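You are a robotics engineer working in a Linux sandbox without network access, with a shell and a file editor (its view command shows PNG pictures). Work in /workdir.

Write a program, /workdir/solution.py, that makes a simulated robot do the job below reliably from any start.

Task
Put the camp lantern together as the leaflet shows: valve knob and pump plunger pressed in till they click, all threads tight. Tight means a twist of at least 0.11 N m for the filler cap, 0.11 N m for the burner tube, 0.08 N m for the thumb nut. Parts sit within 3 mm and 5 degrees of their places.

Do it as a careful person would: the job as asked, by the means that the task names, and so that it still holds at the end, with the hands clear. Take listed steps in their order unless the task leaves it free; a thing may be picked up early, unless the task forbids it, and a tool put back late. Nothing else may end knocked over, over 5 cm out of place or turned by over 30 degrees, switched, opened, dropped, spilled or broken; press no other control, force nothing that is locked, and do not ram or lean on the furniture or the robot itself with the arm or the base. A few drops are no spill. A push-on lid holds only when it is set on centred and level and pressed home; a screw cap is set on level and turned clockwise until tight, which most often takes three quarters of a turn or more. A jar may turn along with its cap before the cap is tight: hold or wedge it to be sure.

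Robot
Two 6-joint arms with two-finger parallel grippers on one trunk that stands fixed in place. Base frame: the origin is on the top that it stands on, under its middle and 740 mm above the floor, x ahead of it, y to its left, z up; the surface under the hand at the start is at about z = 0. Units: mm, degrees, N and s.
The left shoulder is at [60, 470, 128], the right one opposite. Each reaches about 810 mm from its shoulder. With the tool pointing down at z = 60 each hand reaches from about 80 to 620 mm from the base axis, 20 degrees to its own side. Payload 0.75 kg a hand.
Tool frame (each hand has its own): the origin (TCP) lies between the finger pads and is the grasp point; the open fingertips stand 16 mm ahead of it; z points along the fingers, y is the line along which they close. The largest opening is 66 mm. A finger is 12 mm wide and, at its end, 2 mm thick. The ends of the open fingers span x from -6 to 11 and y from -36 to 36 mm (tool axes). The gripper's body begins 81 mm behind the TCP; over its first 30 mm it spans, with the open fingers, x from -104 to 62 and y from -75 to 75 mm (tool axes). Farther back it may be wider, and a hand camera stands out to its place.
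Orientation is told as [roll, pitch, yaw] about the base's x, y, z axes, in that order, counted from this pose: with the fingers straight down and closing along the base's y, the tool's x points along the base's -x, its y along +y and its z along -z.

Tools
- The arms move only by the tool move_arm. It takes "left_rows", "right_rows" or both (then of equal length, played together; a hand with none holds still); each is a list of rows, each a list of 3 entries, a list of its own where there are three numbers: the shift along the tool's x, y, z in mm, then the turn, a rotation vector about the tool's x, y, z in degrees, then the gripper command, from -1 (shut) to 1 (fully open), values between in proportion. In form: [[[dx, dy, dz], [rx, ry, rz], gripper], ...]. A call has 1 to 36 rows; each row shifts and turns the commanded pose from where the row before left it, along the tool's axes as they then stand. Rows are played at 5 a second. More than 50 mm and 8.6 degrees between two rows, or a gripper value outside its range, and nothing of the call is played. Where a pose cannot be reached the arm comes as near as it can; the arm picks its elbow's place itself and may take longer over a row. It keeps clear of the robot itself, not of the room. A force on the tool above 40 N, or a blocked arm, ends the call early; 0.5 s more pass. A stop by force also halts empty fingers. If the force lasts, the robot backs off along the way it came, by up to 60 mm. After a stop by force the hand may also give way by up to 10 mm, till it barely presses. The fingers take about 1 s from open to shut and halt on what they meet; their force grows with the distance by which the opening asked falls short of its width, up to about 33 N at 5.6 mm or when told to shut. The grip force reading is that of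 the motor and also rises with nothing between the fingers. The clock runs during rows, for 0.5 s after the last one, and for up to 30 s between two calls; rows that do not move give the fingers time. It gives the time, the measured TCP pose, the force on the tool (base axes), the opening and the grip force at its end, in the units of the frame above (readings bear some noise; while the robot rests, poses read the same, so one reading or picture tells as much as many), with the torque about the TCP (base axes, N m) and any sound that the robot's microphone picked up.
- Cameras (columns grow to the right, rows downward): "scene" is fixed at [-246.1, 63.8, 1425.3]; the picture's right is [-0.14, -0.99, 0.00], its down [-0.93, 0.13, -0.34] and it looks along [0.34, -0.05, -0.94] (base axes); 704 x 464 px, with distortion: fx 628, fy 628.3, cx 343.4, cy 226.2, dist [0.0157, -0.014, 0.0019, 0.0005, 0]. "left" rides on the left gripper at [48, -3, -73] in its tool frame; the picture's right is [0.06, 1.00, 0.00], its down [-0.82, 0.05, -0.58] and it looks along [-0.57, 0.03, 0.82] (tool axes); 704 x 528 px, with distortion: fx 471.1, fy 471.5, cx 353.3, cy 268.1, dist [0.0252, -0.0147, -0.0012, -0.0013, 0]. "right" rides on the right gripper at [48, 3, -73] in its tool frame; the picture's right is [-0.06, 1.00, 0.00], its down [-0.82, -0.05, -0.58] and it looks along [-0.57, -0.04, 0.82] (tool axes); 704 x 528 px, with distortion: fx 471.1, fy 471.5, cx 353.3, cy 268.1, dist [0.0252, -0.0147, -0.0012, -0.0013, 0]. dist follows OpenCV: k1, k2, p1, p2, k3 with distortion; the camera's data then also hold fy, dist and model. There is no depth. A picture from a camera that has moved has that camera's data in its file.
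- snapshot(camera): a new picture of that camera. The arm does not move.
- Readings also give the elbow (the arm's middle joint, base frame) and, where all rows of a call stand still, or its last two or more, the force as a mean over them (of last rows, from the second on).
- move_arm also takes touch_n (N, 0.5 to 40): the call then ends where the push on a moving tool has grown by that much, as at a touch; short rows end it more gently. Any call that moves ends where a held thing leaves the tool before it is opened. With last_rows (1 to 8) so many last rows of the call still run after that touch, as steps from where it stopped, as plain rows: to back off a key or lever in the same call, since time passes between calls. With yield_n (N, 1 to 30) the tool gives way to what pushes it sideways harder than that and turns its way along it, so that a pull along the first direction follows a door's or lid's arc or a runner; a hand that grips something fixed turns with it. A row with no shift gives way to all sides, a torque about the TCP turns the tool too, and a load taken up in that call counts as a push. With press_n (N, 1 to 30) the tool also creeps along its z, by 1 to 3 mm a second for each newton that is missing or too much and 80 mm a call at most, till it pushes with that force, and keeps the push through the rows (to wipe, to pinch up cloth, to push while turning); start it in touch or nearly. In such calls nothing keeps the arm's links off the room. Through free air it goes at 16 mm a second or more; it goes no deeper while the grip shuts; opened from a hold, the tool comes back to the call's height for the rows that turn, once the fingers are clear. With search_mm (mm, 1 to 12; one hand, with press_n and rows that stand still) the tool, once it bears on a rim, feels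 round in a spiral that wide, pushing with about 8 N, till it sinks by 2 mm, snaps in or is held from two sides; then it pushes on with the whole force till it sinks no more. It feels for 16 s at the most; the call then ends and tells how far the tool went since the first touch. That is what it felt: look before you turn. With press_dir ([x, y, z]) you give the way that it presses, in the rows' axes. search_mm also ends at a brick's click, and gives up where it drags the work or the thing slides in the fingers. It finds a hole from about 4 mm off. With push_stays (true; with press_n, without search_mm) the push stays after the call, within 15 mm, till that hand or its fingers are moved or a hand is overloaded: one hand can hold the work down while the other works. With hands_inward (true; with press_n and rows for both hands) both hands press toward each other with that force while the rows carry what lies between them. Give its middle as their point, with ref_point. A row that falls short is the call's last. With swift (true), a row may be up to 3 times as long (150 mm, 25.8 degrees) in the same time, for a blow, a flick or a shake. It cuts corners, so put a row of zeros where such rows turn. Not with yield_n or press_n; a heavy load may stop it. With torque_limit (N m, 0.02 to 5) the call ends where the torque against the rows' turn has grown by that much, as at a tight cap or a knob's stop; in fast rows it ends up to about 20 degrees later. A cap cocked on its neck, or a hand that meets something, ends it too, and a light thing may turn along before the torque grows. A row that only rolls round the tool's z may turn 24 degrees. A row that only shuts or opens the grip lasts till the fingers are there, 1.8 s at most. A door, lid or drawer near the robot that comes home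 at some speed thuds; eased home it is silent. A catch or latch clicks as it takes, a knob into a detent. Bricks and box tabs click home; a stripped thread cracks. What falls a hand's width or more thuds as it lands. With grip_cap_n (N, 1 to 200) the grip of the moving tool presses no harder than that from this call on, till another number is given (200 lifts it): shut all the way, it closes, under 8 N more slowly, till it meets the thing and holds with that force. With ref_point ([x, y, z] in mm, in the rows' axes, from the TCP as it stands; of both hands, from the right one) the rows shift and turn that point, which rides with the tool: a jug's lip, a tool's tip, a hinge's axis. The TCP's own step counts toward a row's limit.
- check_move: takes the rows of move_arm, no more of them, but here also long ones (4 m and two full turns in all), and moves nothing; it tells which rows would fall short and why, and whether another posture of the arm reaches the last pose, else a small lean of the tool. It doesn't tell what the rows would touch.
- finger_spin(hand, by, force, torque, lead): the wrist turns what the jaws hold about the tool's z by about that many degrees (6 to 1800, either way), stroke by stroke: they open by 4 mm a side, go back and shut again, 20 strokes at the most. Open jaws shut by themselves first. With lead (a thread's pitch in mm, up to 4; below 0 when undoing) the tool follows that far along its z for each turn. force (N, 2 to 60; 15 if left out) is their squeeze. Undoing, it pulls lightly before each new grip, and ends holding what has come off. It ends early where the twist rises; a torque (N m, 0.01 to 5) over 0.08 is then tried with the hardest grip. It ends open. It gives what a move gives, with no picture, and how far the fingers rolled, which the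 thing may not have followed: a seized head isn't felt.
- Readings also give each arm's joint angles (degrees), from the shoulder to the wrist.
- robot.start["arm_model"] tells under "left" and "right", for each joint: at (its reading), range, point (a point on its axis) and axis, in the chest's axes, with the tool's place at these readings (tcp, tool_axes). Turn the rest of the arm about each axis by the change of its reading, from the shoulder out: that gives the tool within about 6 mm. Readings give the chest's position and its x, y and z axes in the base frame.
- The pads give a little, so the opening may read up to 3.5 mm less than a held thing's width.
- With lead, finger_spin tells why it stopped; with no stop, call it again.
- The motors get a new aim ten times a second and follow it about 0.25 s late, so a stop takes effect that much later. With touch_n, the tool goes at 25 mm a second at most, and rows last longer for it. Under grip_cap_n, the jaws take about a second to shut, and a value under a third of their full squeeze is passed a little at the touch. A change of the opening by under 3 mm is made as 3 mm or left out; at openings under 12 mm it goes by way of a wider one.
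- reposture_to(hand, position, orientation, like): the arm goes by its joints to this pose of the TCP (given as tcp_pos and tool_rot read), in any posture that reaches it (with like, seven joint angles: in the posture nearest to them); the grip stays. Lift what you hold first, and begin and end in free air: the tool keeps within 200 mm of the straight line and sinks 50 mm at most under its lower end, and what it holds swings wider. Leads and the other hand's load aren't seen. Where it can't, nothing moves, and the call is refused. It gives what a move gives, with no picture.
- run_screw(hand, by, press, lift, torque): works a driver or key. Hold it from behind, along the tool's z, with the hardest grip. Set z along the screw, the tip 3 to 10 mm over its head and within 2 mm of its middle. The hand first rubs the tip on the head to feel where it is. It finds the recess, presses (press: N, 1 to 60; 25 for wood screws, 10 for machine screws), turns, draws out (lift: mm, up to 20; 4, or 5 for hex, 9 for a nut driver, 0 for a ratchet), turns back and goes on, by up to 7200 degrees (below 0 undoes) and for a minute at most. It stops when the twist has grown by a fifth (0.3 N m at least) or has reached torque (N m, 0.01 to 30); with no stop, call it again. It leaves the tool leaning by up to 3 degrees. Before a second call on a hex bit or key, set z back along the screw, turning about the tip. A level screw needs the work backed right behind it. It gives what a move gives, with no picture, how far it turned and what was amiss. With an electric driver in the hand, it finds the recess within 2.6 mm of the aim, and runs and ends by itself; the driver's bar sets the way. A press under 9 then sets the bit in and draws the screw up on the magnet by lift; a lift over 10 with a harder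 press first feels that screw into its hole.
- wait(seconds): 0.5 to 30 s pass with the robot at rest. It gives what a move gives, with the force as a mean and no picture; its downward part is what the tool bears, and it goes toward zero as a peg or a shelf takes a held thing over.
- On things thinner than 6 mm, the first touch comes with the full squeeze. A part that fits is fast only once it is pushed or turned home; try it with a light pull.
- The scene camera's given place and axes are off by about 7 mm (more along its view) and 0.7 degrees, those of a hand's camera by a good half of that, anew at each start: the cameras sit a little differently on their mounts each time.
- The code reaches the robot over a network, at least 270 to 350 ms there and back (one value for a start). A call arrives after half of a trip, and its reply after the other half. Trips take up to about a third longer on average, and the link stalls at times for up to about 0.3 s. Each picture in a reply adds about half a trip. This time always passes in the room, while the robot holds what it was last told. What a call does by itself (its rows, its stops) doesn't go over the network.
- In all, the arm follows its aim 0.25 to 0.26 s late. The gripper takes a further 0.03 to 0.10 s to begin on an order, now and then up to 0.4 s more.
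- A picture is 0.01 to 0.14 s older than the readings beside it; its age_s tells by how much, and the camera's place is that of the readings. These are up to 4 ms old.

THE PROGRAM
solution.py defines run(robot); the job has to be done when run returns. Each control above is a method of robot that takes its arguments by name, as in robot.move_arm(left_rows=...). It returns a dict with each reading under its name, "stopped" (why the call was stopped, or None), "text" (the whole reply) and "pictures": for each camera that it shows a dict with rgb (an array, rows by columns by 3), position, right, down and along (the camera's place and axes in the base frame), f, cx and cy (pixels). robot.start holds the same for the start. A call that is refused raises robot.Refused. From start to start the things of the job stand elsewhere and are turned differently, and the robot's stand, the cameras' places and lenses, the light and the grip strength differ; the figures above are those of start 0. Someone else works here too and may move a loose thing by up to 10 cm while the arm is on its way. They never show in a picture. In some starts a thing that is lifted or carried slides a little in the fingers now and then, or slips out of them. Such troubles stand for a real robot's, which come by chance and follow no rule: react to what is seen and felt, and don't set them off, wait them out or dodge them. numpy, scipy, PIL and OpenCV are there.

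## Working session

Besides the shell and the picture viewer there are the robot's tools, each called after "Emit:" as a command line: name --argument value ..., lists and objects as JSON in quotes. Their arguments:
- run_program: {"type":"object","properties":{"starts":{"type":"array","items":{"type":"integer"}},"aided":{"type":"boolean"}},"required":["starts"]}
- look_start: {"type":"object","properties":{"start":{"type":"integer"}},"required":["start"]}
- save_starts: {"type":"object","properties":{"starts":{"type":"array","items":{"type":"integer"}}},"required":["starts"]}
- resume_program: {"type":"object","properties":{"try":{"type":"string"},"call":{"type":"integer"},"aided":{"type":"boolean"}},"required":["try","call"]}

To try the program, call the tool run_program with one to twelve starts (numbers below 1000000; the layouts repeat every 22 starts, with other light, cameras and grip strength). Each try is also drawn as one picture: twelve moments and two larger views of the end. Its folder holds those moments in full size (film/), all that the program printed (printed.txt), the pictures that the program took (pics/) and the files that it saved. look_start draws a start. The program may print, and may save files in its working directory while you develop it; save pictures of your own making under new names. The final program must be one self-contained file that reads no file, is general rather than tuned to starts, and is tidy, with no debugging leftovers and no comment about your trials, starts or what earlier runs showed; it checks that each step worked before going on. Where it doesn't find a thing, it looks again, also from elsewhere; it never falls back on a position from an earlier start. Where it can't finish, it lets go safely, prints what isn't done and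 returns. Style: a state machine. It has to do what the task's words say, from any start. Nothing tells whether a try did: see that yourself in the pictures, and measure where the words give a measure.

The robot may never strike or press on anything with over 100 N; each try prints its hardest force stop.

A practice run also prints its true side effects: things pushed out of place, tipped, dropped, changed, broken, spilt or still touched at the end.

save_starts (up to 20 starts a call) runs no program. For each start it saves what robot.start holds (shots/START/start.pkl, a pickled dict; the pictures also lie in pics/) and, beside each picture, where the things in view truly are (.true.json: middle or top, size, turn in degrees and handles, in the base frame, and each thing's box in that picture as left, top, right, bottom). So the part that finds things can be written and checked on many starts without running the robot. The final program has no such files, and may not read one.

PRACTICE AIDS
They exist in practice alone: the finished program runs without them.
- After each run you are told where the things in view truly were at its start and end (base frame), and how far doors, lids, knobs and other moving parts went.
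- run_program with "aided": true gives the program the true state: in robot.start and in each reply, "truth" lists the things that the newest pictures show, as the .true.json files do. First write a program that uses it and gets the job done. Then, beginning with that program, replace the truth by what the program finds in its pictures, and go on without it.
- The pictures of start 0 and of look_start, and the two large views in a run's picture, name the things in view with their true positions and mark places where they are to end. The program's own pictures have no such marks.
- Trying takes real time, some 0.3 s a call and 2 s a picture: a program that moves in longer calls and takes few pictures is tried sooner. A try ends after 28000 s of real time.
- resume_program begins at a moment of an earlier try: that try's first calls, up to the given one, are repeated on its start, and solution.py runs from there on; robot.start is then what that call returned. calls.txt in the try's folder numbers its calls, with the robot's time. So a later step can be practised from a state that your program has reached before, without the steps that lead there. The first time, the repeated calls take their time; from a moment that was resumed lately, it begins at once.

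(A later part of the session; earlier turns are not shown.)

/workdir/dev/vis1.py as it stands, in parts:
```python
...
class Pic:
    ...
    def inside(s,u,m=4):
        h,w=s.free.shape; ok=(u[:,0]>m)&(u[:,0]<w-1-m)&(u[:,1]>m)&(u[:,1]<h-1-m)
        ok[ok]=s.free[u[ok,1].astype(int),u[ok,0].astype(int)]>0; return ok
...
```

View /workdir/dev/a.png

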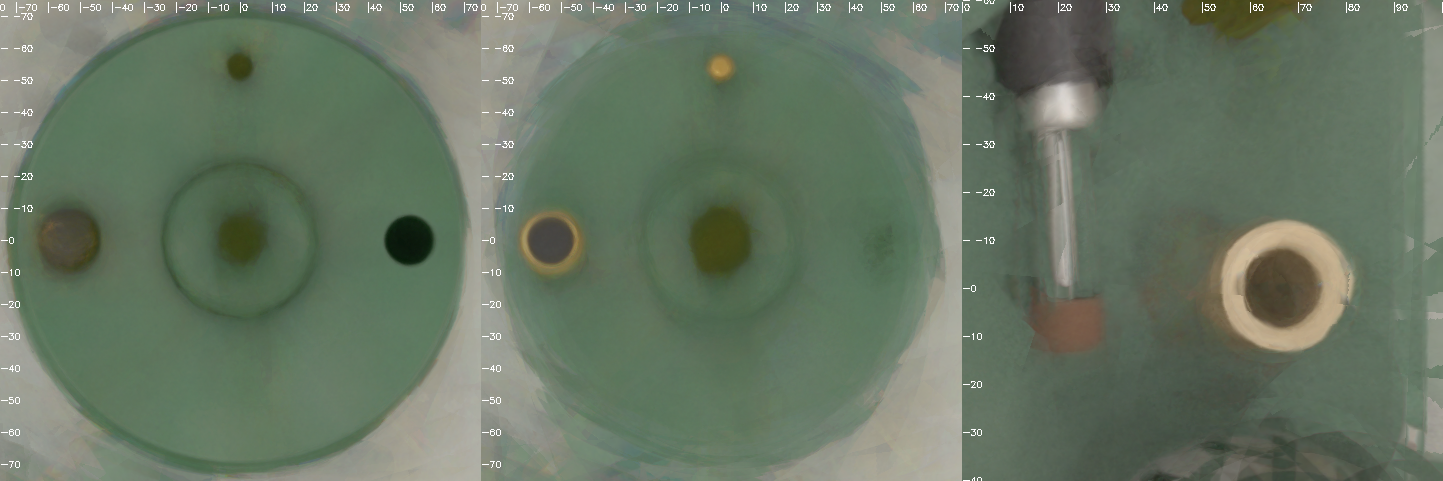

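```bash
cd /workdir; mkdir -p src
cat > src/10_head.py <<'E'
"""Assemble the camp lantern in the order of its leaflet.

The parts are found by fitting the outlines of their known shapes to the hand
cameras' pictures. The same fit calibrates both arms, whose readings are off by
millimetres and degrees. The right hand builds the lantern; the left hand
passes it what lies out of its reach. Units: mm, degrees, N, s.
"""
import itertools
from dataclasses import dataclass

import cv2
import numpy as np
from scipy.spatial.transform import Rotation

RAD = np.pi / 180
X, Y, Z = np.eye(3)
norm = np.linalg.norm


# ---------------------------------------------------------------- rigid motions

def pose(pos=(0, 0, 0), rot=None):
    out = np.eye(4)
    out[:3, 3] = pos
    if rot is not None:
        out[:3, :3] = rot
    return out


def turn(vector):
    """The pose that turns by a rotation vector given in degrees."""
    return pose(rot=cv2.Rodrigues(np.asarray(vector, float) * RAD)[0])


def inverse(frame):
    return pose(-frame[:3, :3].T @ frame[:3, 3], frame[:3, :3].T)


def carry(frame, points):
    return np.asarray(points, float) @ frame[:3, :3].T + frame[:3, 3]


def motion(step):
    """The pose made of a shift and a rotation vector."""
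    return pose(step[:3]) @ turn(step[3:])


def step_of(frame):
    return np.r_[frame[:3, 3], Rotation.from_matrix(frame[:3, :3]).as_rotvec(degrees=True)]


def adjoint(frame):
    """Maps a small motion told in a frame to the same motion told in its parent."""
    rot, (x, y, z) = frame[:3, :3], frame[:3, 3]
    out = np.zeros((6, 6))
    out[:3, :3] = out[3:, 3:] = rot
    out[:3, 3:] = np.array([[0, -z, y], [z, 0, -x], [-y, x, 0]]) @ rot * RAD
    return out


def unit(vectors):
    return vectors / np.maximum(norm(vectors, axis=-1, keepdims=True), 1e-9)


def angle_between(a, b):
    return np.arccos(np.clip(unit(a) @ unit(b), -1, 1)) / RAD


def swing(a, b):
    """The least turn that takes direction a to direction b."""
    axis = np.cross(a, b)
    if norm(axis) < 1e-9:
        axis = np.cross(a, X if abs(a[0]) < 0.9 else Y)
    return turn(unit(axis) * angle_between(a, b))


def turned_about(frame, point, rotation):
    return pose(point) @ rotation @ pose(-np.asarray(point)) @ frame


def hand_pose(pos, yaw=0.0, pitch=0.0, roll=0.0):
    """A tool pose in the robot's own terms; all angles zero is straight down."""
    return pose(pos) @ turn(Z * yaw) @ turn(Y * pitch) @ turn(X * roll) @ turn(Y * 180)


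E
cat > src/20_shapes.py <<'E'
# ----------------------------------------------------------------------- shapes

class Lathe:
    """A solid of revolution about z.

    The profile runs (radius, height) from the bottom outward, up and inward.
    Each stretch has a colour letter; at the corners listed as soft only the
    outline shows, and no crease.
    """

    def __init__(self, profile, colours, soft=(), at=(0, 0)):
        self.profile = np.array(profile, float)
        self.colours, self.soft, self.at = colours, soft, np.r_[at, 0.0]
        self.sides = np.diff(self.profile, axis=0)
        self.normals = unit(np.c_[self.sides[:, 1], -self.sides[:, 0]])

    def ring(self, radius, height, angles):
        return self.at + np.c_[radius * np.cos(angles), radius * np.sin(angles),
                               height + 0 * angles]

    def facing(self, side, corner, angles, eye):
        radius, height = self.profile[corner]
        outward = eye[0] * np.cos(angles) + eye[1] * np.sin(angles) - radius
        return self.normals[side, 0] * outward + self.normals[side, 1] * (eye[2] - height) > 0

    def edges(self, eye, spacing):
        """Points and directions of the creases and outlines seen from eye."""
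        eye = eye - self.at
        points, directions = [], []
        for i in range(1, len(self.sides)):
            radius, height = self.profile[i] + 0.02 * unit(self.normals[i - 1] + self.normals[i])
            angles = circle(radius, spacing)
            below, above = self.facing(i - 1, i, angles, eye), self.facing(i, i, angles, eye)
            angles = angles[below != above if i in self.soft else below | above]
            points.append(self.ring(radius, height, angles))
            directions.append(np.c_[-np.sin(angles), np.cos(angles), 0 * angles])
        for start, side, normal in zip(self.profile, self.sides, self.normals):
            count = int(norm(side) / spacing + 0.5)
            reach = normal[0] * np.hypot(*eye[:2])
            offset = normal @ (start - [0, eye[2]])
            if count == 0 or normal[0] < 0.05 or abs(offset) >= reach:
                continue
            line = start + 0.05 * normal + (np.arange(count)[:, None] + 0.5) / count * side
            for sign in (-1, 1):
                angle = np.arctan2(eye[1], eye[0]) + sign * np.arccos(offset / reach)
                points.append(self.ring(*line.T, np.full(count, angle)))
                along = unit(np.r_[side[0] * np.cos(angle), side[0] * np.sin(angle), side[1]])
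                directions.append(np.tile(along, (count, 1)))
        return np.vstack(points), np.vstack(directions)

    def faces(self, spacing):
        """Points spread over the surface, their normals and their colour letters."""
        points, normals, colours = [], [], []
        for start, side, normal, colour in zip(self.profile, self.sides, self.normals, self.colours):
            count = max(1, round(norm(side) / spacing))
            for k in range(count):
                radius, height = start + 0.05 * normal + (k + 0.5) / count * side
                angles = circle(radius, spacing)
                points.append(self.ring(radius, height, angles))
                normals.append(self.ring(*normal, angles) - self.at)
                colours += colour * len(angles)
        return np.vstack(points), np.vstack(normals), np.array(colours)

    def hides(self, eye, points):
        """Which points have this solid between them and the eye."""
        rays = unit(eye - points)
        span = norm(eye - points, axis=1)[:, None]
        points = points - self.at
        rise = np.where(abs(self.sides[:, 1]) < 1e-3, 1e-3, self.sides[:, 1])
        slope = self.sides[:, 0] / rise
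        height = points[:, 2:] - self.profile[:-1, 1]
        radius, growth = self.profile[:-1, 0] + slope * height, slope * rays[:, 2:]
        a = (rays[:, :2] ** 2).sum(1)[:, None] - growth ** 2 + 1e-12
        b = (rays[:, :2] * points[:, :2]).sum(1)[:, None] - radius * growth
        c = (points[:, :2] ** 2).sum(1)[:, None] - radius ** 2
        square = b * b - a * c
        root = np.sqrt(np.maximum(square, 0))
        hit = np.zeros(len(points), bool)
        for far in ((-b - root) / a, (-b + root) / a):
            share = (height + far * rays[:, 2:]) / rise
            hit |= ((square > 0) & (far > 0.8) & (far < span) & (share >= 0) & (share <= 1)).any(1)
        return hit

    def distance(self, points):
        """Signed distance from the surface, below zero inside."""
        points = points - self.at
        flat = np.c_[np.hypot(points[:, 0], points[:, 1]), points[:, 2]]
        starts = self.profile
        sides = np.roll(starts, -1, 0) - starts
        rel = flat[:, None] - starts
        share = np.clip((rel * sides).sum(2) / ((sides ** 2).sum(1) + 1e-9), 0, 1)
        gap = norm(rel - share[..., None] * sides, axis=2).min(1)
        level = (rel[..., 1] < 0) != (rel[..., 1] < sides[:, 1])
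        left = rel[..., 0] < sides[:, 0] * rel[..., 1] / np.where(sides[:, 1] == 0, 1, sides[:, 1])
        return np.where((level & left).sum(1) % 2, -gap, gap)


class Plate:
    """A flat board, centred on z and standing on z = 0."""

    def __init__(self, length, width, height, colour):
        self.half, self.height, self.colour = np.array([length, width]) / 2, height, colour

    def edges(self, eye, spacing):
        points, directions = [], []
        for out in (X, Y, -X, -Y):
            along = np.cross(Z, out)
            reach, half = abs(out[:2]) @ self.half, abs(along[:2]) @ self.half
            height = 0.0 if eye @ out > reach else self.height
            steps = np.arange(4 - half, half - 4, spacing)[:, None]
            points.append(out * reach + Z * height + steps * along)
            directions.append(np.tile(along, (len(steps), 1)))
        return np.vstack(points), np.vstack(directions)

    def faces(self, spacing):
        xs, ys = (np.linspace(5 - half, half - 5, int(2 * half / spacing)) for half in self.half)
        points = np.array([(x, y, self.height) for x in xs for y in ys])
        return points, np.tile(Z, (len(points), 1)), np.full(len(points), self.colour)

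    def hides(self, eye, points):
        return np.zeros(len(points), bool)

    def distance(self, points):
        out = np.c_[abs(points[:, :2]) - self.half, points[:, 2] - self.height]
        return norm(np.maximum(out, 0), axis=1) + np.minimum(out.max(1), 0)


def circle(radius, spacing):
    return np.linspace(0, 2 * np.pi, max(8, int(2 * np.pi * radius / spacing)), endpoint=False)


class Shape:
    """The solids that make up one thing, in its own frame with the origin under its middle."""

    def __init__(self, radius, height, *solids, clear=False):
        self.radius, self.height, self.solids, self.clear = radius, height, solids, clear
        self.middle = Z * height / 2
        self.bound = np.hypot(radius, height / 2)
        faces = [solid.faces(max(4.0, radius / 7)) for solid in solids]
        self.skin, self.normals, self.colours = (np.concatenate(part) for part in zip(*faces))

    def edges(self, eye, spacing):
        found = [solid.edges(eye, spacing) for solid in self.solids]
        points, directions = (np.vstack(part) for part in zip(*found))
        seen = ~self.hides(eye, points)
        return points[seen], directions[seen]

    def hides(self, eye, points):
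        return np.any([solid.hides(eye, points) for solid in self.solids], axis=0)

    def distance(self, points):
        return np.min([solid.distance(points) for solid in self.solids], axis=0)


# Colour letters: Green, bLue, Brass, Red, Steel or white, Dark, wOod, leaTher, "-" for any.
PUMP_HOLE, FILLER_NECK, VALVE_STEM = (53, 0), (-53, 0), (0, -54)
SHAPES = {
    "tank": Shape(
        75, 140,
        Lathe([(0, 0), (75, 0), (75, 61), (73, 66.5), (69.4, 70), (25, 70), (25, 75), (22.5, 77),
               (9, 77), (9, 112), (4, 112), (4, 139), (3, 140), (0, 140)],
              "-GGGGGGGBBBBB", soft=(2, 3, 6, 10, 11, 12)),
        Lathe([(0, 70), (9.8, 70), (9.8, 81.5), (8.5, 83), (7.2, 83), (0, 83)], "-BBB-",
              soft=(2, 3), at=FILLER_NECK),
        Lathe([(0, 70), (4, 70), (4, 83), (3, 84), (0, 84)], "-BBB", soft=(2, 3), at=VALVE_STEM),
        Lathe([(8, 70.1), (7.6, 70.1), (0, 70.1)], "-D", at=PUMP_HOLE)),
    "pump plunger": Shape(
        11, 75,
        Lathe([(0, 0), (6, 0), (7.2, 1.5), (7.2, 11), (3, 11), (3, 47), (7, 47), (7, 57), (11, 57),
               (11, 73.5), (9.5, 75), (0, 75)], "TTTTSSSDDDD", soft=(1, 2, 9, 10))),
    "valve knob": Shape(
        13, 20, Lathe([(0, 0), (13, 0), (13, 18), (11, 20), (0, 20)], "RRRR")),
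    "filler cap": Shape(
        15, 19, Lathe([(0, 0), (15, 0), (15, 17), (13, 19), (0, 19)], "BBBB")),
    "steel collar": Shape(
        28, 42, Lathe([(25.3, 1), (25.3, 0), (28, 0), (28, 42), (25.3, 42), (25.3, 1)], "-SSS-")),
    "burner pan": Shape(
        56, 14,
        Lathe([(4.6, 0), (56, 0), (56, 11.5), (53.6, 11.5), (53.6, 2.5), (40, 2.5), (40, 6), (38, 6),
               (38, 2.5), (14, 2.5), (14, 14), (4.6, 14), (4.6, 1)], "SSSSSSSSSSS-", soft=(6, 8))),
    "burner tube": Shape(
        12, 130,
        Lathe([(0, 0), (12, 0), (12, 20), (7, 20), (7, 83.5), (5.3, 86), (3.2, 86), (3.2, 129),
               (2, 130), (0, 130)], "BBBBBBBBB", soft=(5, 6, 7, 8))),
    "mesh mantle": Shape(
        17, 45,
        Lathe([(7.5, 1), (7.5, 0), (14, 0), (17, 8), (17, 38), (14, 45), (7.5, 45), (7.5, 1)],
              "-SSSSS-", soft=(3, 4))),
    "lantern globe": Shape(
        44, 100, Lathe([(41, 0), (44, 0), (44, 100), (41, 100), (41, 1)], "----"), clear=True),
    "globe guard": Shape(
        51, 94,
        Lathe([(47.7, 81), (47.7, 80), (51, 80), (51, 94), (47.7, 94), (47.7, 81)], "-SSSS"),
        Lathe([(47.7, 0), (51, 0), (51, 14), (47.7, 14), (47.7, 1)], "SSSS")),
    "lantern hood": Shape(
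        64, 25,
        Lathe([(3.8, 0), (64, 0), (64, 3), (26, 11), (26, 22), (23, 25), (3.8, 25), (3.8, 1)],
              "-GGGGG-", soft=(1,))),
    "thumb nut": Shape(
        12, 25,
        Lathe([(0, 0), (12, 0), (12, 15), (10.8, 20), (7.5, 23.6), (3.5, 25), (0, 25)], "BBBBBB",
              soft=(3, 4, 5))),
    "plunger stand": Shape(
        13.5, 18, Lathe([(7.6, 0), (13.5, 0), (13.5, 18), (7.6, 18), (7.6, 1)], "OOO-")),
    "green board": Shape(156, 6, Plate(220, 220, 6, "G")),
    "blue board": Shape(209, 6, Plate(290, 300, 6, "L")),
}


E
cat > src/30_chain.py <<'E'
# ------------------------------------------------------------------- kinematics

JOINTS = [0, 1, 3, 4, 5, 6]            # the six that move, among the seven readings
TOOL_IN_FLANGE = turn(Y * 90)[:3, :3]


class Chain:
    """One arm's links, and what has been learned about the errors of its readings."""

    # Unknowns: the camera on its mount (6), the joints' zeros (6), the foot's shift (3), sag (1).
    DOUBT = np.array([5, 5, 5, 0.6, 0.6, 0.6, 0.8, 0.8, 0.8, 2.5, 2.5, 2.5, 6, 6, 3, 0.08])
    DRIFT = np.array([0, 0, 0, 0, 0, 0, 0.003, 0.005, 0.005, 0.01, 0.01, 0.01, 0.04, 0.04, 0.04, 0])

    def __init__(self, start, side):
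        model = start["arm_model"][side]
        points = np.array(model["point"])[JOINTS]
        self.side = side
        self.shoulder = points[1] + start["chest position"]
        self.upper, self.fore = norm(points[2] - points[1]), norm(points[4] - points[2])
        self.hand = norm(model["tcp"] - points[4])
        rise = points[2] - points[1]
        self.lean = np.arctan2(rise[2], np.hypot(*rise[:2])) + model["at"][1] * RAD
        mirror = np.sign(model["axis"][0][2])
        self.signs = np.array([mirror, 1, 1, mirror, 1, mirror])
        self.low, self.high = np.array(model["range"])[JOINTS].T
        self.given_mount = inverse(read_pose(start, side)) @ camera_pose(start["pictures"][side])
        self.errors = np.r_[np.zeros(15), -0.1]

    def links(self, joints):
        """The tool's pose, and each joint's axis and a point on it."""
        a = joints * self.signs
        plane = turn(Z * a[0])[:3, :3]
        slope = self.lean - a[1] * RAD
        elbow = self.shoulder + plane @ [np.cos(slope), 0, np.sin(slope)] * self.upper
        fore = plane @ turn(Y * (a[1] + a[2] - 90))[:3, :3]
        wrist = elbow + fore[:, 0] * self.fore
        rolled = fore @ turn(X * a[3])[:3, :3]
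        flange = rolled @ turn(Y * a[4])[:3, :3] @ turn(X * a[5])[:3, :3]
        axes = np.array([Z, plane[:, 1], plane[:, 1], fore[:, 0], rolled[:, 1], flange[:, 0]])
        points = np.array([self.shoulder, self.shoulder, elbow, wrist, wrist, wrist])
        tool = pose(wrist + flange[:, 0] * self.hand, flange @ TOOL_IN_FLANGE)
        return tool, axes * self.signs[:, None], points

    def solve(self, tool):
        """The joint angles that give a tool pose, or None where it is too far."""
        wrist = tool[:3, 3] - tool[:3, 2] * self.hand - self.shoulder
        out, span = np.hypot(*wrist[:2]), norm(wrist)
        bend = (self.upper ** 2 + span ** 2 - self.fore ** 2) / (2 * self.upper * span)
        if bend > 1:
            return None
        heading = np.arctan2(wrist[1], wrist[0]) / RAD
        slope = np.arctan2(wrist[2], out) + np.arccos(bend)
        dip = np.arctan2(self.upper * np.sin(slope) - wrist[2], out - self.upper * np.cos(slope)) / RAD
        rest = (turn(Z * heading) @ turn(Y * dip))[:3, :3].T @ tool[:3, :3] @ TOOL_IN_FLANGE.T
        shoulder = (self.lean - slope) / RAD
        return self.signs * [heading, shoulder, dip - shoulder + 90,
                             np.arctan2(rest[1, 0], -rest[2, 0]) / RAD,
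                             np.arccos(np.clip(rest[0, 0], -1, 1)) / RAD,
                             np.arctan2(rest[0, 1], rest[0, 2]) / RAD]

    def load(self, joints):
        """Roughly the torque of the hand's and forearm's weight that bends each joint."""
        tool, axes, points = self.links(joints)
        arms = np.cross(tool[:3, 3] - 120 * tool[:3, 2] - points, -Z) / 1000
        return (axes * arms).sum(1) * [0, 0, 5, 9, 9, 0]

    def offsets(self, joints):
        return self.errors[6:12] + self.errors[15] * self.load(joints)

    def tool(self, joints):
        """Where the tool truly is at these readings."""
        return pose(self.errors[12:15]) @ self.links(joints + self.offsets(joints))[0]

    def tool_slopes(self, joints):
        """How the true tool moves, in the base frame, with each unknown."""
        _, axes, points = self.links(joints + self.offsets(joints))
        out = np.zeros((6, 16))
        out[:3, 6:12] = np.cross(points + self.errors[12:15], axes).T * RAD
        out[3:, 6:12] = axes.T
        out[:3, 12:15] = np.eye(3)
        out[:, 15] = out[:, 6:12] @ self.load(joints)
        return out

    def joints_for(self, tool, margin=4.0):
        """The readings at which the tool is truly at a pose, or None where it can't be."""
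        true = self.solve(pose(-self.errors[12:15]) @ tool)
        if true is None:
            return None
        joints = true - self.offsets(true)
        low = np.maximum(self.low + margin, [-180, -180, 14 + margin, -120, 12, -180])
        return joints if (joints > low).all() and (joints < self.high - margin).all() else None

    @property
    def mount(self):
        return self.given_mount @ motion(self.errors[:6])


def read_pose(reply, side):
    roll, pitch, yaw = reply[side + "_tool_rot"]
    return hand_pose(reply[side + "_tcp_pos"], yaw, pitch, roll)


def camera_pose(picture):
    u, _, vt = np.linalg.svd(np.array([picture[axis] for axis in ("right", "down", "along")]).T)
    return pose(picture["position"], u @ vt)


E
cat > src/40_view.py <<'E'
# --------------------------------------------------------------------- pictures

def finger_corners(opening, sign):
    """One finger's outline as its camera sees it, from the far root round the tip to the near root."""
    corners = np.array([(-24.2, 6.6, -50), (-0.7, 0, 14.83), (9.2, 0, 14.83), (9.2, 1.77, 14.83),
                        (21.3, 28.2, -45)])
    return (corners + Y * (opening / 2 - 0.08)) * [1, sign, 1]


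def finger_edges(opening):
    points, directions = [], []
    for sign in (-1, 1):
        far_root, far_tip, near_tip, outer_tip, near_root = finger_corners(opening, sign)
        for start, end, shares in ((far_tip, far_root, np.linspace(0.04, 0.65, 40)),
                                   (far_tip, near_tip, np.linspace(0.15, 0.85, 14)),
                                   (outer_tip, near_root, np.linspace(0.04, 0.45, 30))):
            points.append(start + shares[:, None] * (end - start))
            directions.append(np.tile(unit(end - start), (len(shares), 1)))
    return np.vstack(points), np.vstack(directions)


def ramp(values, low, high):
    return np.clip((values - low) / (high - low), 0, 1)


class View:
    """A hand camera's picture, with the arm's readings at that moment."""

    def __init__(self, picture, chain, opening, others=None):
        self.chain, self.opening = chain, opening
        self.joints = {**(others or {}),
                       chain: chain.solve(camera_pose(picture) @ inverse(chain.given_mount))}
        self.focal = np.array([picture["f"], picture.get("fy", picture["f"])])
        self.centre = np.array([picture["cx"], picture["cy"]])
        self.lens = picture.get("dist", np.zeros(5))
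        self.image = cv2.GaussianBlur(picture["rgb"].astype(np.float32), (0, 0), 0.8)
        self.size = np.array(self.image.shape[1::-1])
        self.slip = np.zeros(6)
        self.mask_fingers()
        self.grain = self.edge_field()
        self.colours = self.colour_maps()

    def project(self, points):
        """Pixels of points that are told in the camera's frame."""
        depth = np.maximum(points[..., 2], 1)
        x, y = points[..., 0] / depth, points[..., 1] / depth
        k1, k2, p1, p2 = self.lens[:4]
        r2 = np.minimum(x * x + y * y, 1.5)
        scale = 1 + k1 * r2 + k2 * r2 * r2
        return np.stack([x * scale + 2 * p1 * x * y + p2 * (r2 + 2 * x * x),
                         y * scale + 2 * p2 * x * y + p1 * (r2 + 2 * y * y)], -1) * self.focal + self.centre

    def mask_fingers(self):
        self.free = np.zeros(self.image.shape[:2], np.uint8)
        self.free[4:-4, 4:-4] = 1
        for sign in (-1, 1):
            outline = self.project(carry(inverse(self.chain.mount), finger_corners(self.opening, sign)))
            ends = [outline[i] + 1500 * unit(outline[i] - outline[j]) for i, j in ((4, 3), (0, 1))]
            outline = np.vstack([outline, ends]).round().astype(np.int32)
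            cv2.fillPoly(self.free, [outline], 0)
            cv2.polylines(self.free, [outline], True, 0, 9)

    def index(self, pixels):
        spots = np.clip(np.rint(pixels), 0, self.size - 1).astype(np.int32)
        return spots[..., 1] * self.size[0] + spots[..., 0]

    def shows(self, pixels):
        return self.free.ravel()[self.index(pixels)] > 0

    def edge_field(self):
        """Edge direction at twice its angle, as a complex number that nears 1 on a clear edge."""
        level = cv2.blur(self.image.mean(2), (5, 5))[..., None] + 20
        gx, gy = (cv2.Sobel(self.image, cv2.CV_32F, dx, 1 - dx) / (8 * level) for dx in (1, 0))
        xx, xy, yy = (cv2.GaussianBlur((a * b).mean(2), (0, 0), 1.0)
                      for a, b in ((gx, gx), (gx, gy), (gy, gy)))
        floor = 0.008 ** 2 + 3 * np.median(xx + yy)
        return ((xx - yy + 2j * xy) / (xx + yy + floor)).astype(np.complex64).ravel()

    def colour_maps(self):
        """For each colour letter, how well each pixel agrees with it, from 0 to 1."""
        logs = np.log(cv2.GaussianBlur(self.image, (0, 0), 1.0) + 8)
        warm, cool, light = logs[..., 0] - logs[..., 1], logs[..., 2] - logs[..., 1], logs[..., 1]
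        grey = (abs(warm - 0.02) < 0.12) & (abs(cool + 0.08) < 0.16) & (light > np.log(95))
        if grey.mean() > 0.03:
            warm, cool = warm - np.median(warm[grey]), cool - np.median(cool[grey])
        else:
            warm, cool = warm - 0.02, cool + 0.08
        plain = ramp(np.hypot(warm, cool), 0.25, 0.14)
        maps = {
            "G": ramp(warm, -0.06, -0.16) * ramp(cool, 0.06, -0.02),
            "L": ramp(cool, 0.1, 0.22) * ramp(warm, 0.0, -0.08) * ramp(warm, -0.65, -0.5),
            "B": ramp(cool, -0.25, -0.45) * ramp(warm, 0.6, 0.45) * ramp(warm, -0.2, -0.08),
            "R": ramp(warm, 0.45, 0.7),
            "S": plain * ramp(light, np.log(45), np.log(70)),
            "D": ramp(light, np.log(100), np.log(70)) * ramp(np.hypot(warm, cool), 0.3, 0.15),
            "O": ramp(warm, 0.02, 0.09) * ramp(cool, -0.06, -0.14) * ramp(cool, -0.6, -0.45),
            "T": ramp(warm, 0.08, 0.2) * ramp(warm, 0.8, 0.6) * ramp(cool, -0.45, -0.3),
        }
        return {letter: (255 * agreement).astype(np.uint8).ravel() for letter, agreement in maps.items()}

    def find_edges(self, pixels, normals, reach):
        """How far along each normal the likeliest edge lies, and how much it counts."""
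        steps = np.arange(-reach - 1, reach + 1.01, 0.5)
        line = pixels[:, None] + normals[:, None] * steps[:, None]
        across = normals[:, None, ::-1] * [-1, 1]
        values = sum(cv2.remap(self.image, (line + side * across).astype(np.float32), None,
                               cv2.INTER_LINEAR, borderMode=cv2.BORDER_REPLICATE)
                     for side in (-1.5, 0, 1.5)) / 3
        slope = norm(values[:, 2:] - values[:, :-2], axis=2) / np.sqrt(3)
        contrast = slope[:, 1:-1] / (values[:, 2:-2].mean(2) + 20)
        peaks = (slope[:, 1:-1] >= slope[:, :-2]) & (slope[:, 1:-1] > slope[:, 2:])
        merit = peaks * np.minimum(contrast, 0.12) * np.exp(-1.4 * (steps[2:-2] / reach) ** 2)
        rows, best = np.arange(len(pixels)), merit.argmax(1)
        a, b, c = (slope[rows, best + k] for k in range(3))
        shifts = steps[best + 2] + np.clip(0.25 * (a - c) / np.minimum(a - 2 * b + c, -1e-6), -0.5, 0.5)
        return shifts, peaks[rows, best] * ramp(contrast[rows, best], 0.01, 0.04)


class Sketch:
    """What a shape at some pose should look like in a view: edge points and coloured spots."""

    def __init__(self, view, shape, seen_at, screens=(), spacing=5.0):
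        self.view, self.seen_at = view, seen_at
        eye = inverse(seen_at)[:3, 3]
        points, directions = shape.edges(eye, spacing * norm(eye - shape.middle) / view.focal[0])
        keep = self.unscreened(points, screens)
        self.points, directions = points[keep], directions[keep]
        self.pixels = self.project(self.points)
        self.normals = unit(self.project(self.points + 0.1 * directions) - self.pixels)[:, ::-1] * [-1, 1]
        front = (unit(eye - shape.skin) * shape.normals).sum(1) > 0.3
        spots = np.flatnonzero(front & (shape.colours != "-"))
        spots = np.concatenate([[]] + [thinned(spots[shape.colours[spots] == letter], 25)
                                       for letter in sorted(set(shape.colours[spots]))]).astype(int)
        spots = spots[~shape.hides(eye, shape.skin[spots]) & self.unscreened(shape.skin[spots], screens)]
        self.spots, self.letters = shape.skin[spots], shape.colours[spots]

    def project(self, points):
        return self.view.project(carry(self.seen_at, points))

    def unscreened(self, points, screens):
        points = carry(self.seen_at, points)
        keep = points[:, 2] > 30
        for shape, seen_at in screens:
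            back = inverse(seen_at)
            keep &= ~shape.hides(back[:3, 3], carry(back, points))
        return keep

    def judge(self, move=None, most=150):
        """Agreement with the picture and the share in sight, for each of some moves.

        move maps points of the shape to their pixels under each move.
        """
        view = self.view
        move = move or (lambda points: self.project(points)[None])
        some = thinned(np.arange(len(self.points)), most)
        at = view.index(move(self.points[some]))
        free = view.free.ravel()[at]
        count = free.sum(1, dtype=np.float32)
        wanted = ((self.normals[some] @ [1, -1j]) ** 2).astype(np.complex64)
        score = ((view.grain[at] * free) @ wanted).real / (count + 3)
        total, weight = 0.7 * 0.1, 0.1
        for letter in set(self.letters):
            at = view.index(move(self.spots[self.letters == letter]))
            free = view.free.ravel()[at]
            spots = free.sum(1, dtype=np.float32)
            total = total + (view.colours[letter][at] * free).sum(1) / 255 / (spots + 2)
            weight = weight + spots / (spots + 2)
        return score * np.minimum(total / weight / 0.7, 1), count / max(len(some), 1)

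    def best_shift(self, reach):
        """The shift in the picture, up to reach pixels, at which the sketch agrees best."""
        best = np.zeros(2)
        for step, span in ((max(1.0, reach / 20), reach), (1.0, max(1.0, reach / 20))):
            shifts = best + grid(span, step)
            score, share = self.judge(lambda points: self.project(points) + shifts[:, None])
            merit = score * ramp(share, 0, 0.8 * share[len(share) // 2] + 1e-6)
            best = shifts[(merit * (1 - 0.15 * (norm(shifts, axis=1) / reach) ** 2)).argmax()]
        return best


def thinned(items, most):
    return items[np.linspace(0, len(items) - 1, most).astype(int)] if len(items) > most else items


def grid(reach, step):
    line = np.arange(-int(reach / step), int(reach / step) + 1) * step
    return np.stack(np.meshgrid(line, line), -1).reshape(-1, 2)


E
cat > src/50_world.py <<'E'
# ------------------------------------------------------------------ world model

class Body:
    """A thing whose pose is estimated: on the table, in a hand (a Chain) or on another Body."""

    def __init__(self, name, slot):
        self.name, self.shape, self.slot = name, SHAPES[name], slot
        self.parent = self.local = None

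    @property
    def known(self):
        return self.local is not None


class World:
    """An iterated Kalman filter over the arms' errors and the poses of all things."""

    SLIP = np.array([0.25, 0.25, 0.25, 0.04, 0.04, 0.04])   # a camera's error in one view

    def __init__(self, chains):
        self.slots = {chain: slice(16 * i, 16 * i + 16) for i, chain in enumerate(chains)}
        first = 16 * len(chains)
        self.bodies = {name: Body(name, slice(first + 6 * i, first + 6 * i + 6))
                       for i, name in enumerate(SHAPES)}
        self.size = first + 6 * len(SHAPES)
        self.cov = np.diag(np.r_[np.tile(Chain.DOUBT, len(chains)), np.ones(6 * len(SHAPES))] ** 2)
        self.joints = {}

    def __getitem__(self, name):
        return self.bodies[name]

    def known(self):
        return [body for body in self.bodies.values() if body.known]

    def where(self, thing, joints=None):
        """The pose in the base frame of a body or of a chain's tool."""
        if thing is None:
            return np.eye(4)
        if isinstance(thing, Chain):
            return thing.tool((joints or self.joints)[thing])
        return self.where(thing.parent, joints) @ thing.local

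    def middle(self, body):
        return carry(self.where(body), body.shape.middle)

    def slopes(self, thing, joints):
        """How a thing moves, in the base frame, with each unknown."""
        if isinstance(thing, Body):
            out = self.slopes(thing.parent, joints)
            out[:, thing.slot] = adjoint(self.where(thing, joints) @ pose(thing.shape.middle))
            return out
        out = np.zeros((6, self.size))
        if thing is not None:
            out[:, self.slots[thing]] = thing.tool_slopes(joints[thing])
        return out

    def put(self, body, frame, doubt, parent=None):
        """Start a body anew at a pose in the base frame; doubt is told along the base's axes."""
        body.parent, body.local = parent, inverse(self.where(parent)) @ frame
        self.cov[body.slot, :] = self.cov[:, body.slot] = 0
        self.loosen(body, doubt)

    def loosen(self, body, doubt):
        back = adjoint(pose(rot=self.where(body)[:3, :3].T))
        self.cov[body.slot, body.slot] += back @ np.diag(np.square(doubt) + 1e-6) @ back.T

    def drift(self, chain):
        self.cov[self.slots[chain], self.slots[chain]] += np.diag(Chain.DRIFT ** 2)

    def save(self):
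        return ({chain: chain.errors for chain in self.slots},
                {body: (body.parent, body.local) for body in self.bodies.values()}, self.cov.copy())

    def restore(self, saved, change=None):
        errors, places, cov = saved
        change = np.zeros(self.size) if change is None else change
        for chain, slot in self.slots.items():
            chain.errors = errors[chain] + change[slot]
        for body, (body.parent, body.local) in places.items():
            if body.known:
                middle = body.shape.middle
                body.local = body.local @ pose(middle) @ motion(change[body.slot]) @ pose(-middle)
        self.cov = cov.copy()

    def camera(self, view):
        return self.where(view.chain, view.joints) @ view.chain.mount @ motion(view.slip)

    def seen_at(self, view, body):
        return inverse(self.camera(view)) @ self.where(body, view.joints)

    def seen_slopes(self, view, body):
        """How a body, or with None the fingers, moves in a view's frame with each unknown."""
        out = np.zeros((6, self.size))
        if body is not None:
            apart = self.slopes(body, view.joints) - self.slopes(view.chain, view.joints)
            out = adjoint(inverse(self.camera(view))) @ apart
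        first = self.slots[view.chain].start
        out[:, first:first + 6] -= np.eye(6)
        return out

    def screens(self, view, shape, seen_at, but=None):
        """The known things that may hide part of a shape in a view."""
        target, found = carry(seen_at, shape.middle), []
        for body in self.known():
            if body is but or body.shape.clear or body.shape.height < 10:
                continue
            other = self.seen_at(view, body)
            middle = carry(other, body.shape.middle)
            sizes = [np.arcsin(min(1, s.bound / norm(at))) / RAD
                     for s, at in ((shape, target), (body.shape, middle))]
            if angle_between(target, middle) < sum(sizes):
                found.append((body.shape, other))
        return found

    def sketch(self, view, body):
        """The body as it should look in a view, or None where too little of it is in sight."""
        seen_at = self.seen_at(view, body)
        if not in_front(view, body.shape, seen_at):
            return None
        sketch = Sketch(view, body.shape, seen_at, self.screens(view, body.shape, seen_at, body))
        sketch.share = view.shows(sketch.pixels).sum() / len(Sketch(view, body.shape, seen_at).pixels)
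        return sketch if view.shows(sketch.pixels).sum() >= 15 and sketch.share > 0.15 else None

    def score(self, views, body):
        """How well the views bear out a body's pose, and how much of it they show in all."""
        sketches = [sketch for sketch in (self.sketch(view, body) for view in views) if sketch]
        seen = sum(sketch.share for sketch in sketches)
        return sum(sketch.judge()[0][0] * sketch.share for sketch in sketches) / (seen + 1e-6), seen

    def pixel_doubt(self, view, body):
        middle = carry(self.seen_at(view, body), body.shape.middle)
        moves = pixel_slopes(view, np.tile(middle, (2, 1)), np.eye(2)) @ self.seen_slopes(view, body)
        return np.sqrt(np.linalg.eigvalsh(moves @ self.cov @ moves.T)[-1])

    def match_body(self, view, body, reach, search):
        sketch = self.sketch(view, body)
        if sketch is None:
            return None
        shift = 0
        if search:
            shift = sketch.best_shift(min(3 * self.pixel_doubt(view, body) + 3, 80))
        keep = view.shows(sketch.pixels + shift)
        return matched(view, body, sketch.points[keep], (sketch.pixels + shift)[keep],
                       sketch.normals[keep], reach)

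    def match_fingers(self, view, reach, search):
        points, directions = finger_edges(view.opening)
        back = inverse(view.chain.mount)
        pixels = view.project(carry(back, points))
        normals = unit(view.project(carry(back, points + 0.1 * directions)) - pixels)[:, ::-1] * [-1, 1]
        if search:
            shifts = grid(72, 2)[:, None]
            light = np.log(view.image.mean(2) + 20).ravel()
            outward = 4 * normals * np.sign((normals * unit(view.project(carry(back, 60 * Z)) - pixels)).sum(1))[:, None]
            steps = light[view.index(pixels + shifts + outward)] - light[view.index(pixels + shifts - outward)]
            pixels = pixels + shifts[np.minimum(steps, 0.5).sum(1).argmax()]
        keep = ((pixels > 4) & (pixels < view.size - 5)).all(1)
        return matched(view, None, points[keep], pixels[keep], normals[keep], reach)

    def fit(self, views, bodies, reaches=(6, 4, 2.5, 2), search=True):
        """Update all estimates from the edges of some bodies (None: the fingers) in some views."""
        saved = self.save()
        prior = np.diag(np.r_[np.zeros(self.size), np.tile(self.SLIP ** -2, len(views))])
        prior[:self.size, :self.size] = np.linalg.inv(self.cov)
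        change = np.r_[np.zeros(self.size), np.concatenate([view.slip for view in views])]
        information = prior
        for reach in reaches:
            matches = [self.match_body(view, body, reach, search) if body else
                       self.match_fingers(view, reach, search) for view in views for body in bodies]
            for softness in ((30, 8, 3, 1.5) if search else (2, 1)):
                information, pull = prior.copy(), prior @ change
                for match in filter(None, matches):
                    slopes = np.zeros((6, len(change)))
                    slopes[:, :self.size] = self.seen_slopes(match.view, match.body)
                    if match.body and match.body.parent is not match.view.chain:
                        first = self.size + 6 * views.index(match.view)
                        slopes[:, first:first + 6] = -np.eye(6)
                    seen_at = (self.seen_at(match.view, match.body) if match.body else
                               inverse(match.view.chain.mount))
                    weight, force = match.equations(seen_at, softness * max(0.6, reach / 4))
                    information += slopes.T @ weight @ slopes
                    pull += slopes.T @ force
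                change = change - np.linalg.solve(information, pull)
                self.restore(saved, change)
                for view, slip in zip(views, change[self.size:].reshape(-1, 6)):
                    view.slip = slip
            search = False
        cov = np.linalg.inv(information)[:self.size, :self.size]
        self.cov = (cov + cov.T) / 2


@dataclass
class Match:
    """Points of a body's edges and the picture's edges that they belong to."""
    view: View
    body: Body
    points: np.ndarray
    targets: np.ndarray
    normals: np.ndarray
    weights: np.ndarray

    def equations(self, seen_at, softness):
        points = carry(seen_at, self.points)
        misses = ((self.view.project(points) - self.targets) * self.normals).sum(1)
        weights = self.weights / (1 + (misses / softness) ** 2) ** 2
        weights *= 3 * min(1, 60 / len(points))     # neighbours err together
        slopes = pixel_slopes(self.view, points, self.normals)
        return slopes.T @ (slopes * weights[:, None]), slopes.T @ (weights * misses)


def matched(view, body, points, pixels, normals, reach):
    if len(points) < 10:
        return None
    shifts, weights = view.find_edges(pixels, normals, reach)
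    return Match(view, body, points, pixels + normals * shifts[:, None], normals, weights)


def pixel_slopes(view, points, normals):
    """How far pixels move along their normals with a small motion told in the camera's frame."""
    along = np.c_[normals, -(normals * points[:, :2]).sum(1) / points[:, 2]] * view.focal[0] / points[:, 2:]
    return np.c_[along, np.cross(points, along) * RAD]


def in_front(view, shape, seen_at, extra=0.0):
    middle = carry(seen_at, shape.middle)
    margin = (shape.bound + extra) * view.focal[0] / max(middle[2], 1)
    return middle[2] > 30 and (abs(view.project(middle) - view.size / 2) < view.size / 2 + margin).all()


E
cat > dev/build.sh <<'E'
#!/bin/bash
cd /workdir; cat src/*.py > dev/sol.py
E
chmod +x dev/build.sh; dev/build.sh
cat > dev/tools.py <<'E'
import sys,json,glob,pickle,time; sys.path.insert(0,'/workdir/dev')
from sol import *
np.set_printoptions(precision=2,suppress=True,linewidth=200)
TN={'lantern tank':'tank','green parts board':'green board','blue parts board':'blue board'}
def truth_of(start):
    T={}
    for c in ['scene','left','right']:
        for t in json.load(open(f'/workdir/shots/{start%22}/pics/000_{c}.true.json'))['things']: T[TN.get(t['name'],t['name'])]=t
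    return T
def tpose(n,t,az=0):
    sh=SHAPES[n]; c=np.array(t['centre'],float); yaw=t['yaw']+(90 if 'board' in n else 0)
    if 'board' in n: return pose([c[0],c[1],0])@turn(Z*yaw)
    if not t.get('tilt'): return pose([c[0],c[1],t['foot_top_z'][0]])@turn(Z*yaw)
    return pose(c)@turn(Z*az)@turn(Y*t['tilt'])@pose(-sh.middle)
def loadpic(f):
    d=json.load(open(f[:-3]+'json')); d['rgb']=cv2.imread(f)[:,:,::-1].copy(); return d
def overlay(w,v,bodies=None,scale=1,rot=True):
    im=cv2.resize((255*(v.image.clip(0,255)/255)**.75).astype(np.uint8)[:,:,::-1],None,fx=scale,fy=scale,interpolation=cv2.INTER_CUBIC).copy()
    P=[v.project(carry(inverse(v.chain.mount),finger_edges(v.opening)[0]))]
    for b in bodies or w.known():
        s=w.sketch(v,b)
        if s: P.append(s.pixels[v.shows(s.pixels)])
    for x in np.vstack(P):
        x=(x+.5)*scale-.5
        if abs(x).max()<3000: cv2.circle(im,(int(x[0]*8+.5),int(x[1]*8+.5)),6,(255,0,255),-1,cv2.LINE_AA,3)
    return cv2.rotate(im,cv2.ROTATE_180) if rot else im
def sheet(ims,nc,f='/workdir/dev/a.png',sc=1):
    ims=[cv2.resize(i,None,fx=sc,fy=sc,interpolation=cv2.INTER_AREA) for i in ims]
    while len(ims)%nc: ims.append(ims[0]*0)
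    cv2.imwrite(f,np.vstack([np.hstack(ims[i:i+nc]) for i in range(0,len(ims),nc)]))
E
cat > dev/t1.py <<'E'
from tools import *
import kin
OUT={}
for st in (5,15,0):
    S=pickle.load(open(f'shots/{st}/start.pkl','rb')); T=truth_of(st)
    ch={s:Chain(S,s) for s in('left','right')}; w=World(list(ch.values()))
    V={}
    for s,c in ch.items():
        t0=time.time(); V[s]=[View(loadpic(f),c,66.) for f in sorted(glob.glob(f'runs/007_start{st}/pics/*_{s}.png'))[1:]]; t1=time.time()
        w.fit(V[s][:5],[None],(10,8,5,3,2)); print(st,s,'view %.2fs'%((t1-t0)/len(V[s])),'fingers',c.errors[:6],np.sqrt(np.diag(w.cov))[w.slots[c]][:6])
        for v in V[s]: v.mask_fingers()
    for n,t in T.items():
        if n in SHAPES and not t.get('tilt'): w.put(w[n],tpose(n,t),[.4,.4,.05,.02,.02,.5])
    g=w.where(w['green board']); w.put(w['plunger stand'],g@pose([65,0,6]),[1,1,.05,.02,.02,.5])
    for s,c in ch.items():
        t0=time.time()
        for v in V[s][:6]: w.fit([v],w.known())
        print('   6 views',c.errors,'%.1fs'%(time.time()-t0))
    ok=w.save()
    for s,c in ch.items():
        for v in V[s][6:]: w.fit([v],w.known(),(3,2),False)
        print('   all    ',c.errors,'slip',np.std([v.slip for v in V[s]],0))
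    print('   ',{b.name[-6:]:round(float(w.score(V['left']+V['right'],b)[0]),2) for b in w.known()})
    pickle.dump((w.save()[0][ch['left']],w.save()[0][ch['right']],{b.name:b.local for b in w.known()},{s:[v.slip for v in V[s]] for s in V}),open(f'dev/w{st}.pkl','wb'))
    if st==15: sheet([overlay(w,v) for v in (V['right'][7],V['right'][12],V['left'][-7],V['left'][-3])],2)
    del V
E
time python3 dev/t1.py
```

```text
5 left view 0.08s fingers [ 0.88  1.12 -2.41 -0.31  0.53 -0.05] [0.11 0.09 0.03 0.06 0.06 0.01]
5 right view 0.08s fingers [ 0.75  4.2   0.77  0.29 -0.03  0.04] [0.17 0.15 0.07 0.09 0.1  0.05]
   6 views [ 1.3   1.18 -2.41 -0.28  0.3  -0.06 -0.72  0.51 -0.77  2.3  -2.03 -1.94 -9.22  3.23  0.8   0.  ] 2.4s
   6 views [  0.5    4.24   0.88   0.39   0.11   0.03  -0.    -0.54   1.24  -0.69  -1.05   0.04  -0.34   1.05 -10.55  -0.53] 2.3s
   all     [ 1.53  1.24 -2.42 -0.23  0.17 -0.07 -0.72  0.35 -0.52  2.31 -2.15 -1.85 -9.18  2.92  0.56 -0.07] slip [0.14 0.25 0.24 0.03 0.02 0.03]
   all     [  0.53   4.35   0.87   0.47   0.09   0.     0.02  -0.48   1.13  -0.6   -1.03   0.08  -0.65   0.58 -10.76  -0.51] slip [0.22 0.26 0.25 0.04 0.03 0.02]
    {'tank': 0.46, 'er cap': 0.69, 'er pan': 0.65, 'r tube': 0.64, 'mantle': 0.72, ' globe': 0.4, ' guard': 0.57, 'n hood': 0.54, 'mb nut': 0.58, ' stand': 0.74, ' board': 0.7}
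15 left view 0.07s fingers [-3.76  2.81  0.98 -0.22  0.36 -0.11] [0.09 0.08 0.03 0.06 0.05 0.01]
15 right view 0.07s fingers [-0.62 -5.56  0.18 -0.3  -0.22 -0.11] [0.21 0.14 0.07 0.08 0.11 0.05]
   6 views [-3.76  2.94  0.98 -0.14  0.36 -0.1   0.15  0.32  0.15 -0.5   2.18 -4.49  8.48  0.68  1.8  -0.05] 2.7s
   6 views [-1.47 -5.53  0.1  -0.33  0.24 -0.22 -0.24  0.12 -0.25  0.58  0.16 -0.14  0.79 -1.05  6.31  0.12] 2.5s
   all     [-3.57  2.9   0.96 -0.16  0.26 -0.11  0.21  0.15  0.56 -0.54  2.04 -4.35  8.85  0.87  1.18 -0.17] slip [0.19 0.24 0.2  0.03 0.03 0.03]
   all     [-1.25 -5.46  0.   -0.36  0.13 -0.19 -0.23  0.14 -0.71  0.64  0.38 -0.19  1.27 -1.36  5.79  0.32] slip [0.28 0.26 0.45 0.03 0.03 0.03]
    {'tank': 0.61, 'e knob': 0.81, 'er cap': 0.73, 'collar': 0.75, 'er pan': 0.71, 'r tube': 0.71, ' globe': 0.44, ' guard': 0.55, 'n hood': 0.65, 'mb nut': 0.66, ' stand': 0.79, ' board': 0.8}
0 left view 0.07s fingers [-3.98 -2.07  1.98 -0.26  1.75 -0.78] [0.23 0.14 0.06 0.09 0.13 0.06]
0 right view 0.07s fingers [-0.29  0.57 -2.68 -0.46  0.13  0.15] [0.1  0.09 0.03 0.06 0.06 0.01]
   6 views [-2.61 -2.29  1.93 -0.38  0.99 -0.6  -1.05  0.61 -0.99  3.54 -0.67 -1.89 -9.88 11.27  2.51 -0.12] 2.5s
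   6 views [-0.19  0.75 -2.69 -0.34  0.07  0.14  0.67 -0.02  0.18 -3.08  1.22  0.86  5.71  5.61 -1.06 -0.1 ] 1.9s
   all     [-2.47 -2.28  1.9  -0.37  0.9  -0.6  -1.08  0.55 -0.92  3.56 -0.75 -1.88 -9.72 11.11  2.56 -0.09] slip [0.16 0.2  0.11 0.04 0.02 0.02]
   all     [-0.29  0.68 -2.65 -0.38  0.12  0.14  0.91  0.19  0.23 -3.09  1.14  1.1   4.86  3.79 -0.86 -0.15] slip [0.3  0.22 0.24 0.05 0.04 0.05]
    {'tank': 0.53, 'er cap': 0.41, 'er pan': 0.7, 'r tube': 0.36, 'mantle': 0.44, ' globe': 0.52, ' guard': 0.6, 'n hood': 0.73, 'mb nut': 0.34, ' stand': 0.36, ' board': 0.78}
real	0m55.870s
user	1m16.831s
sys	0m1.132s
```

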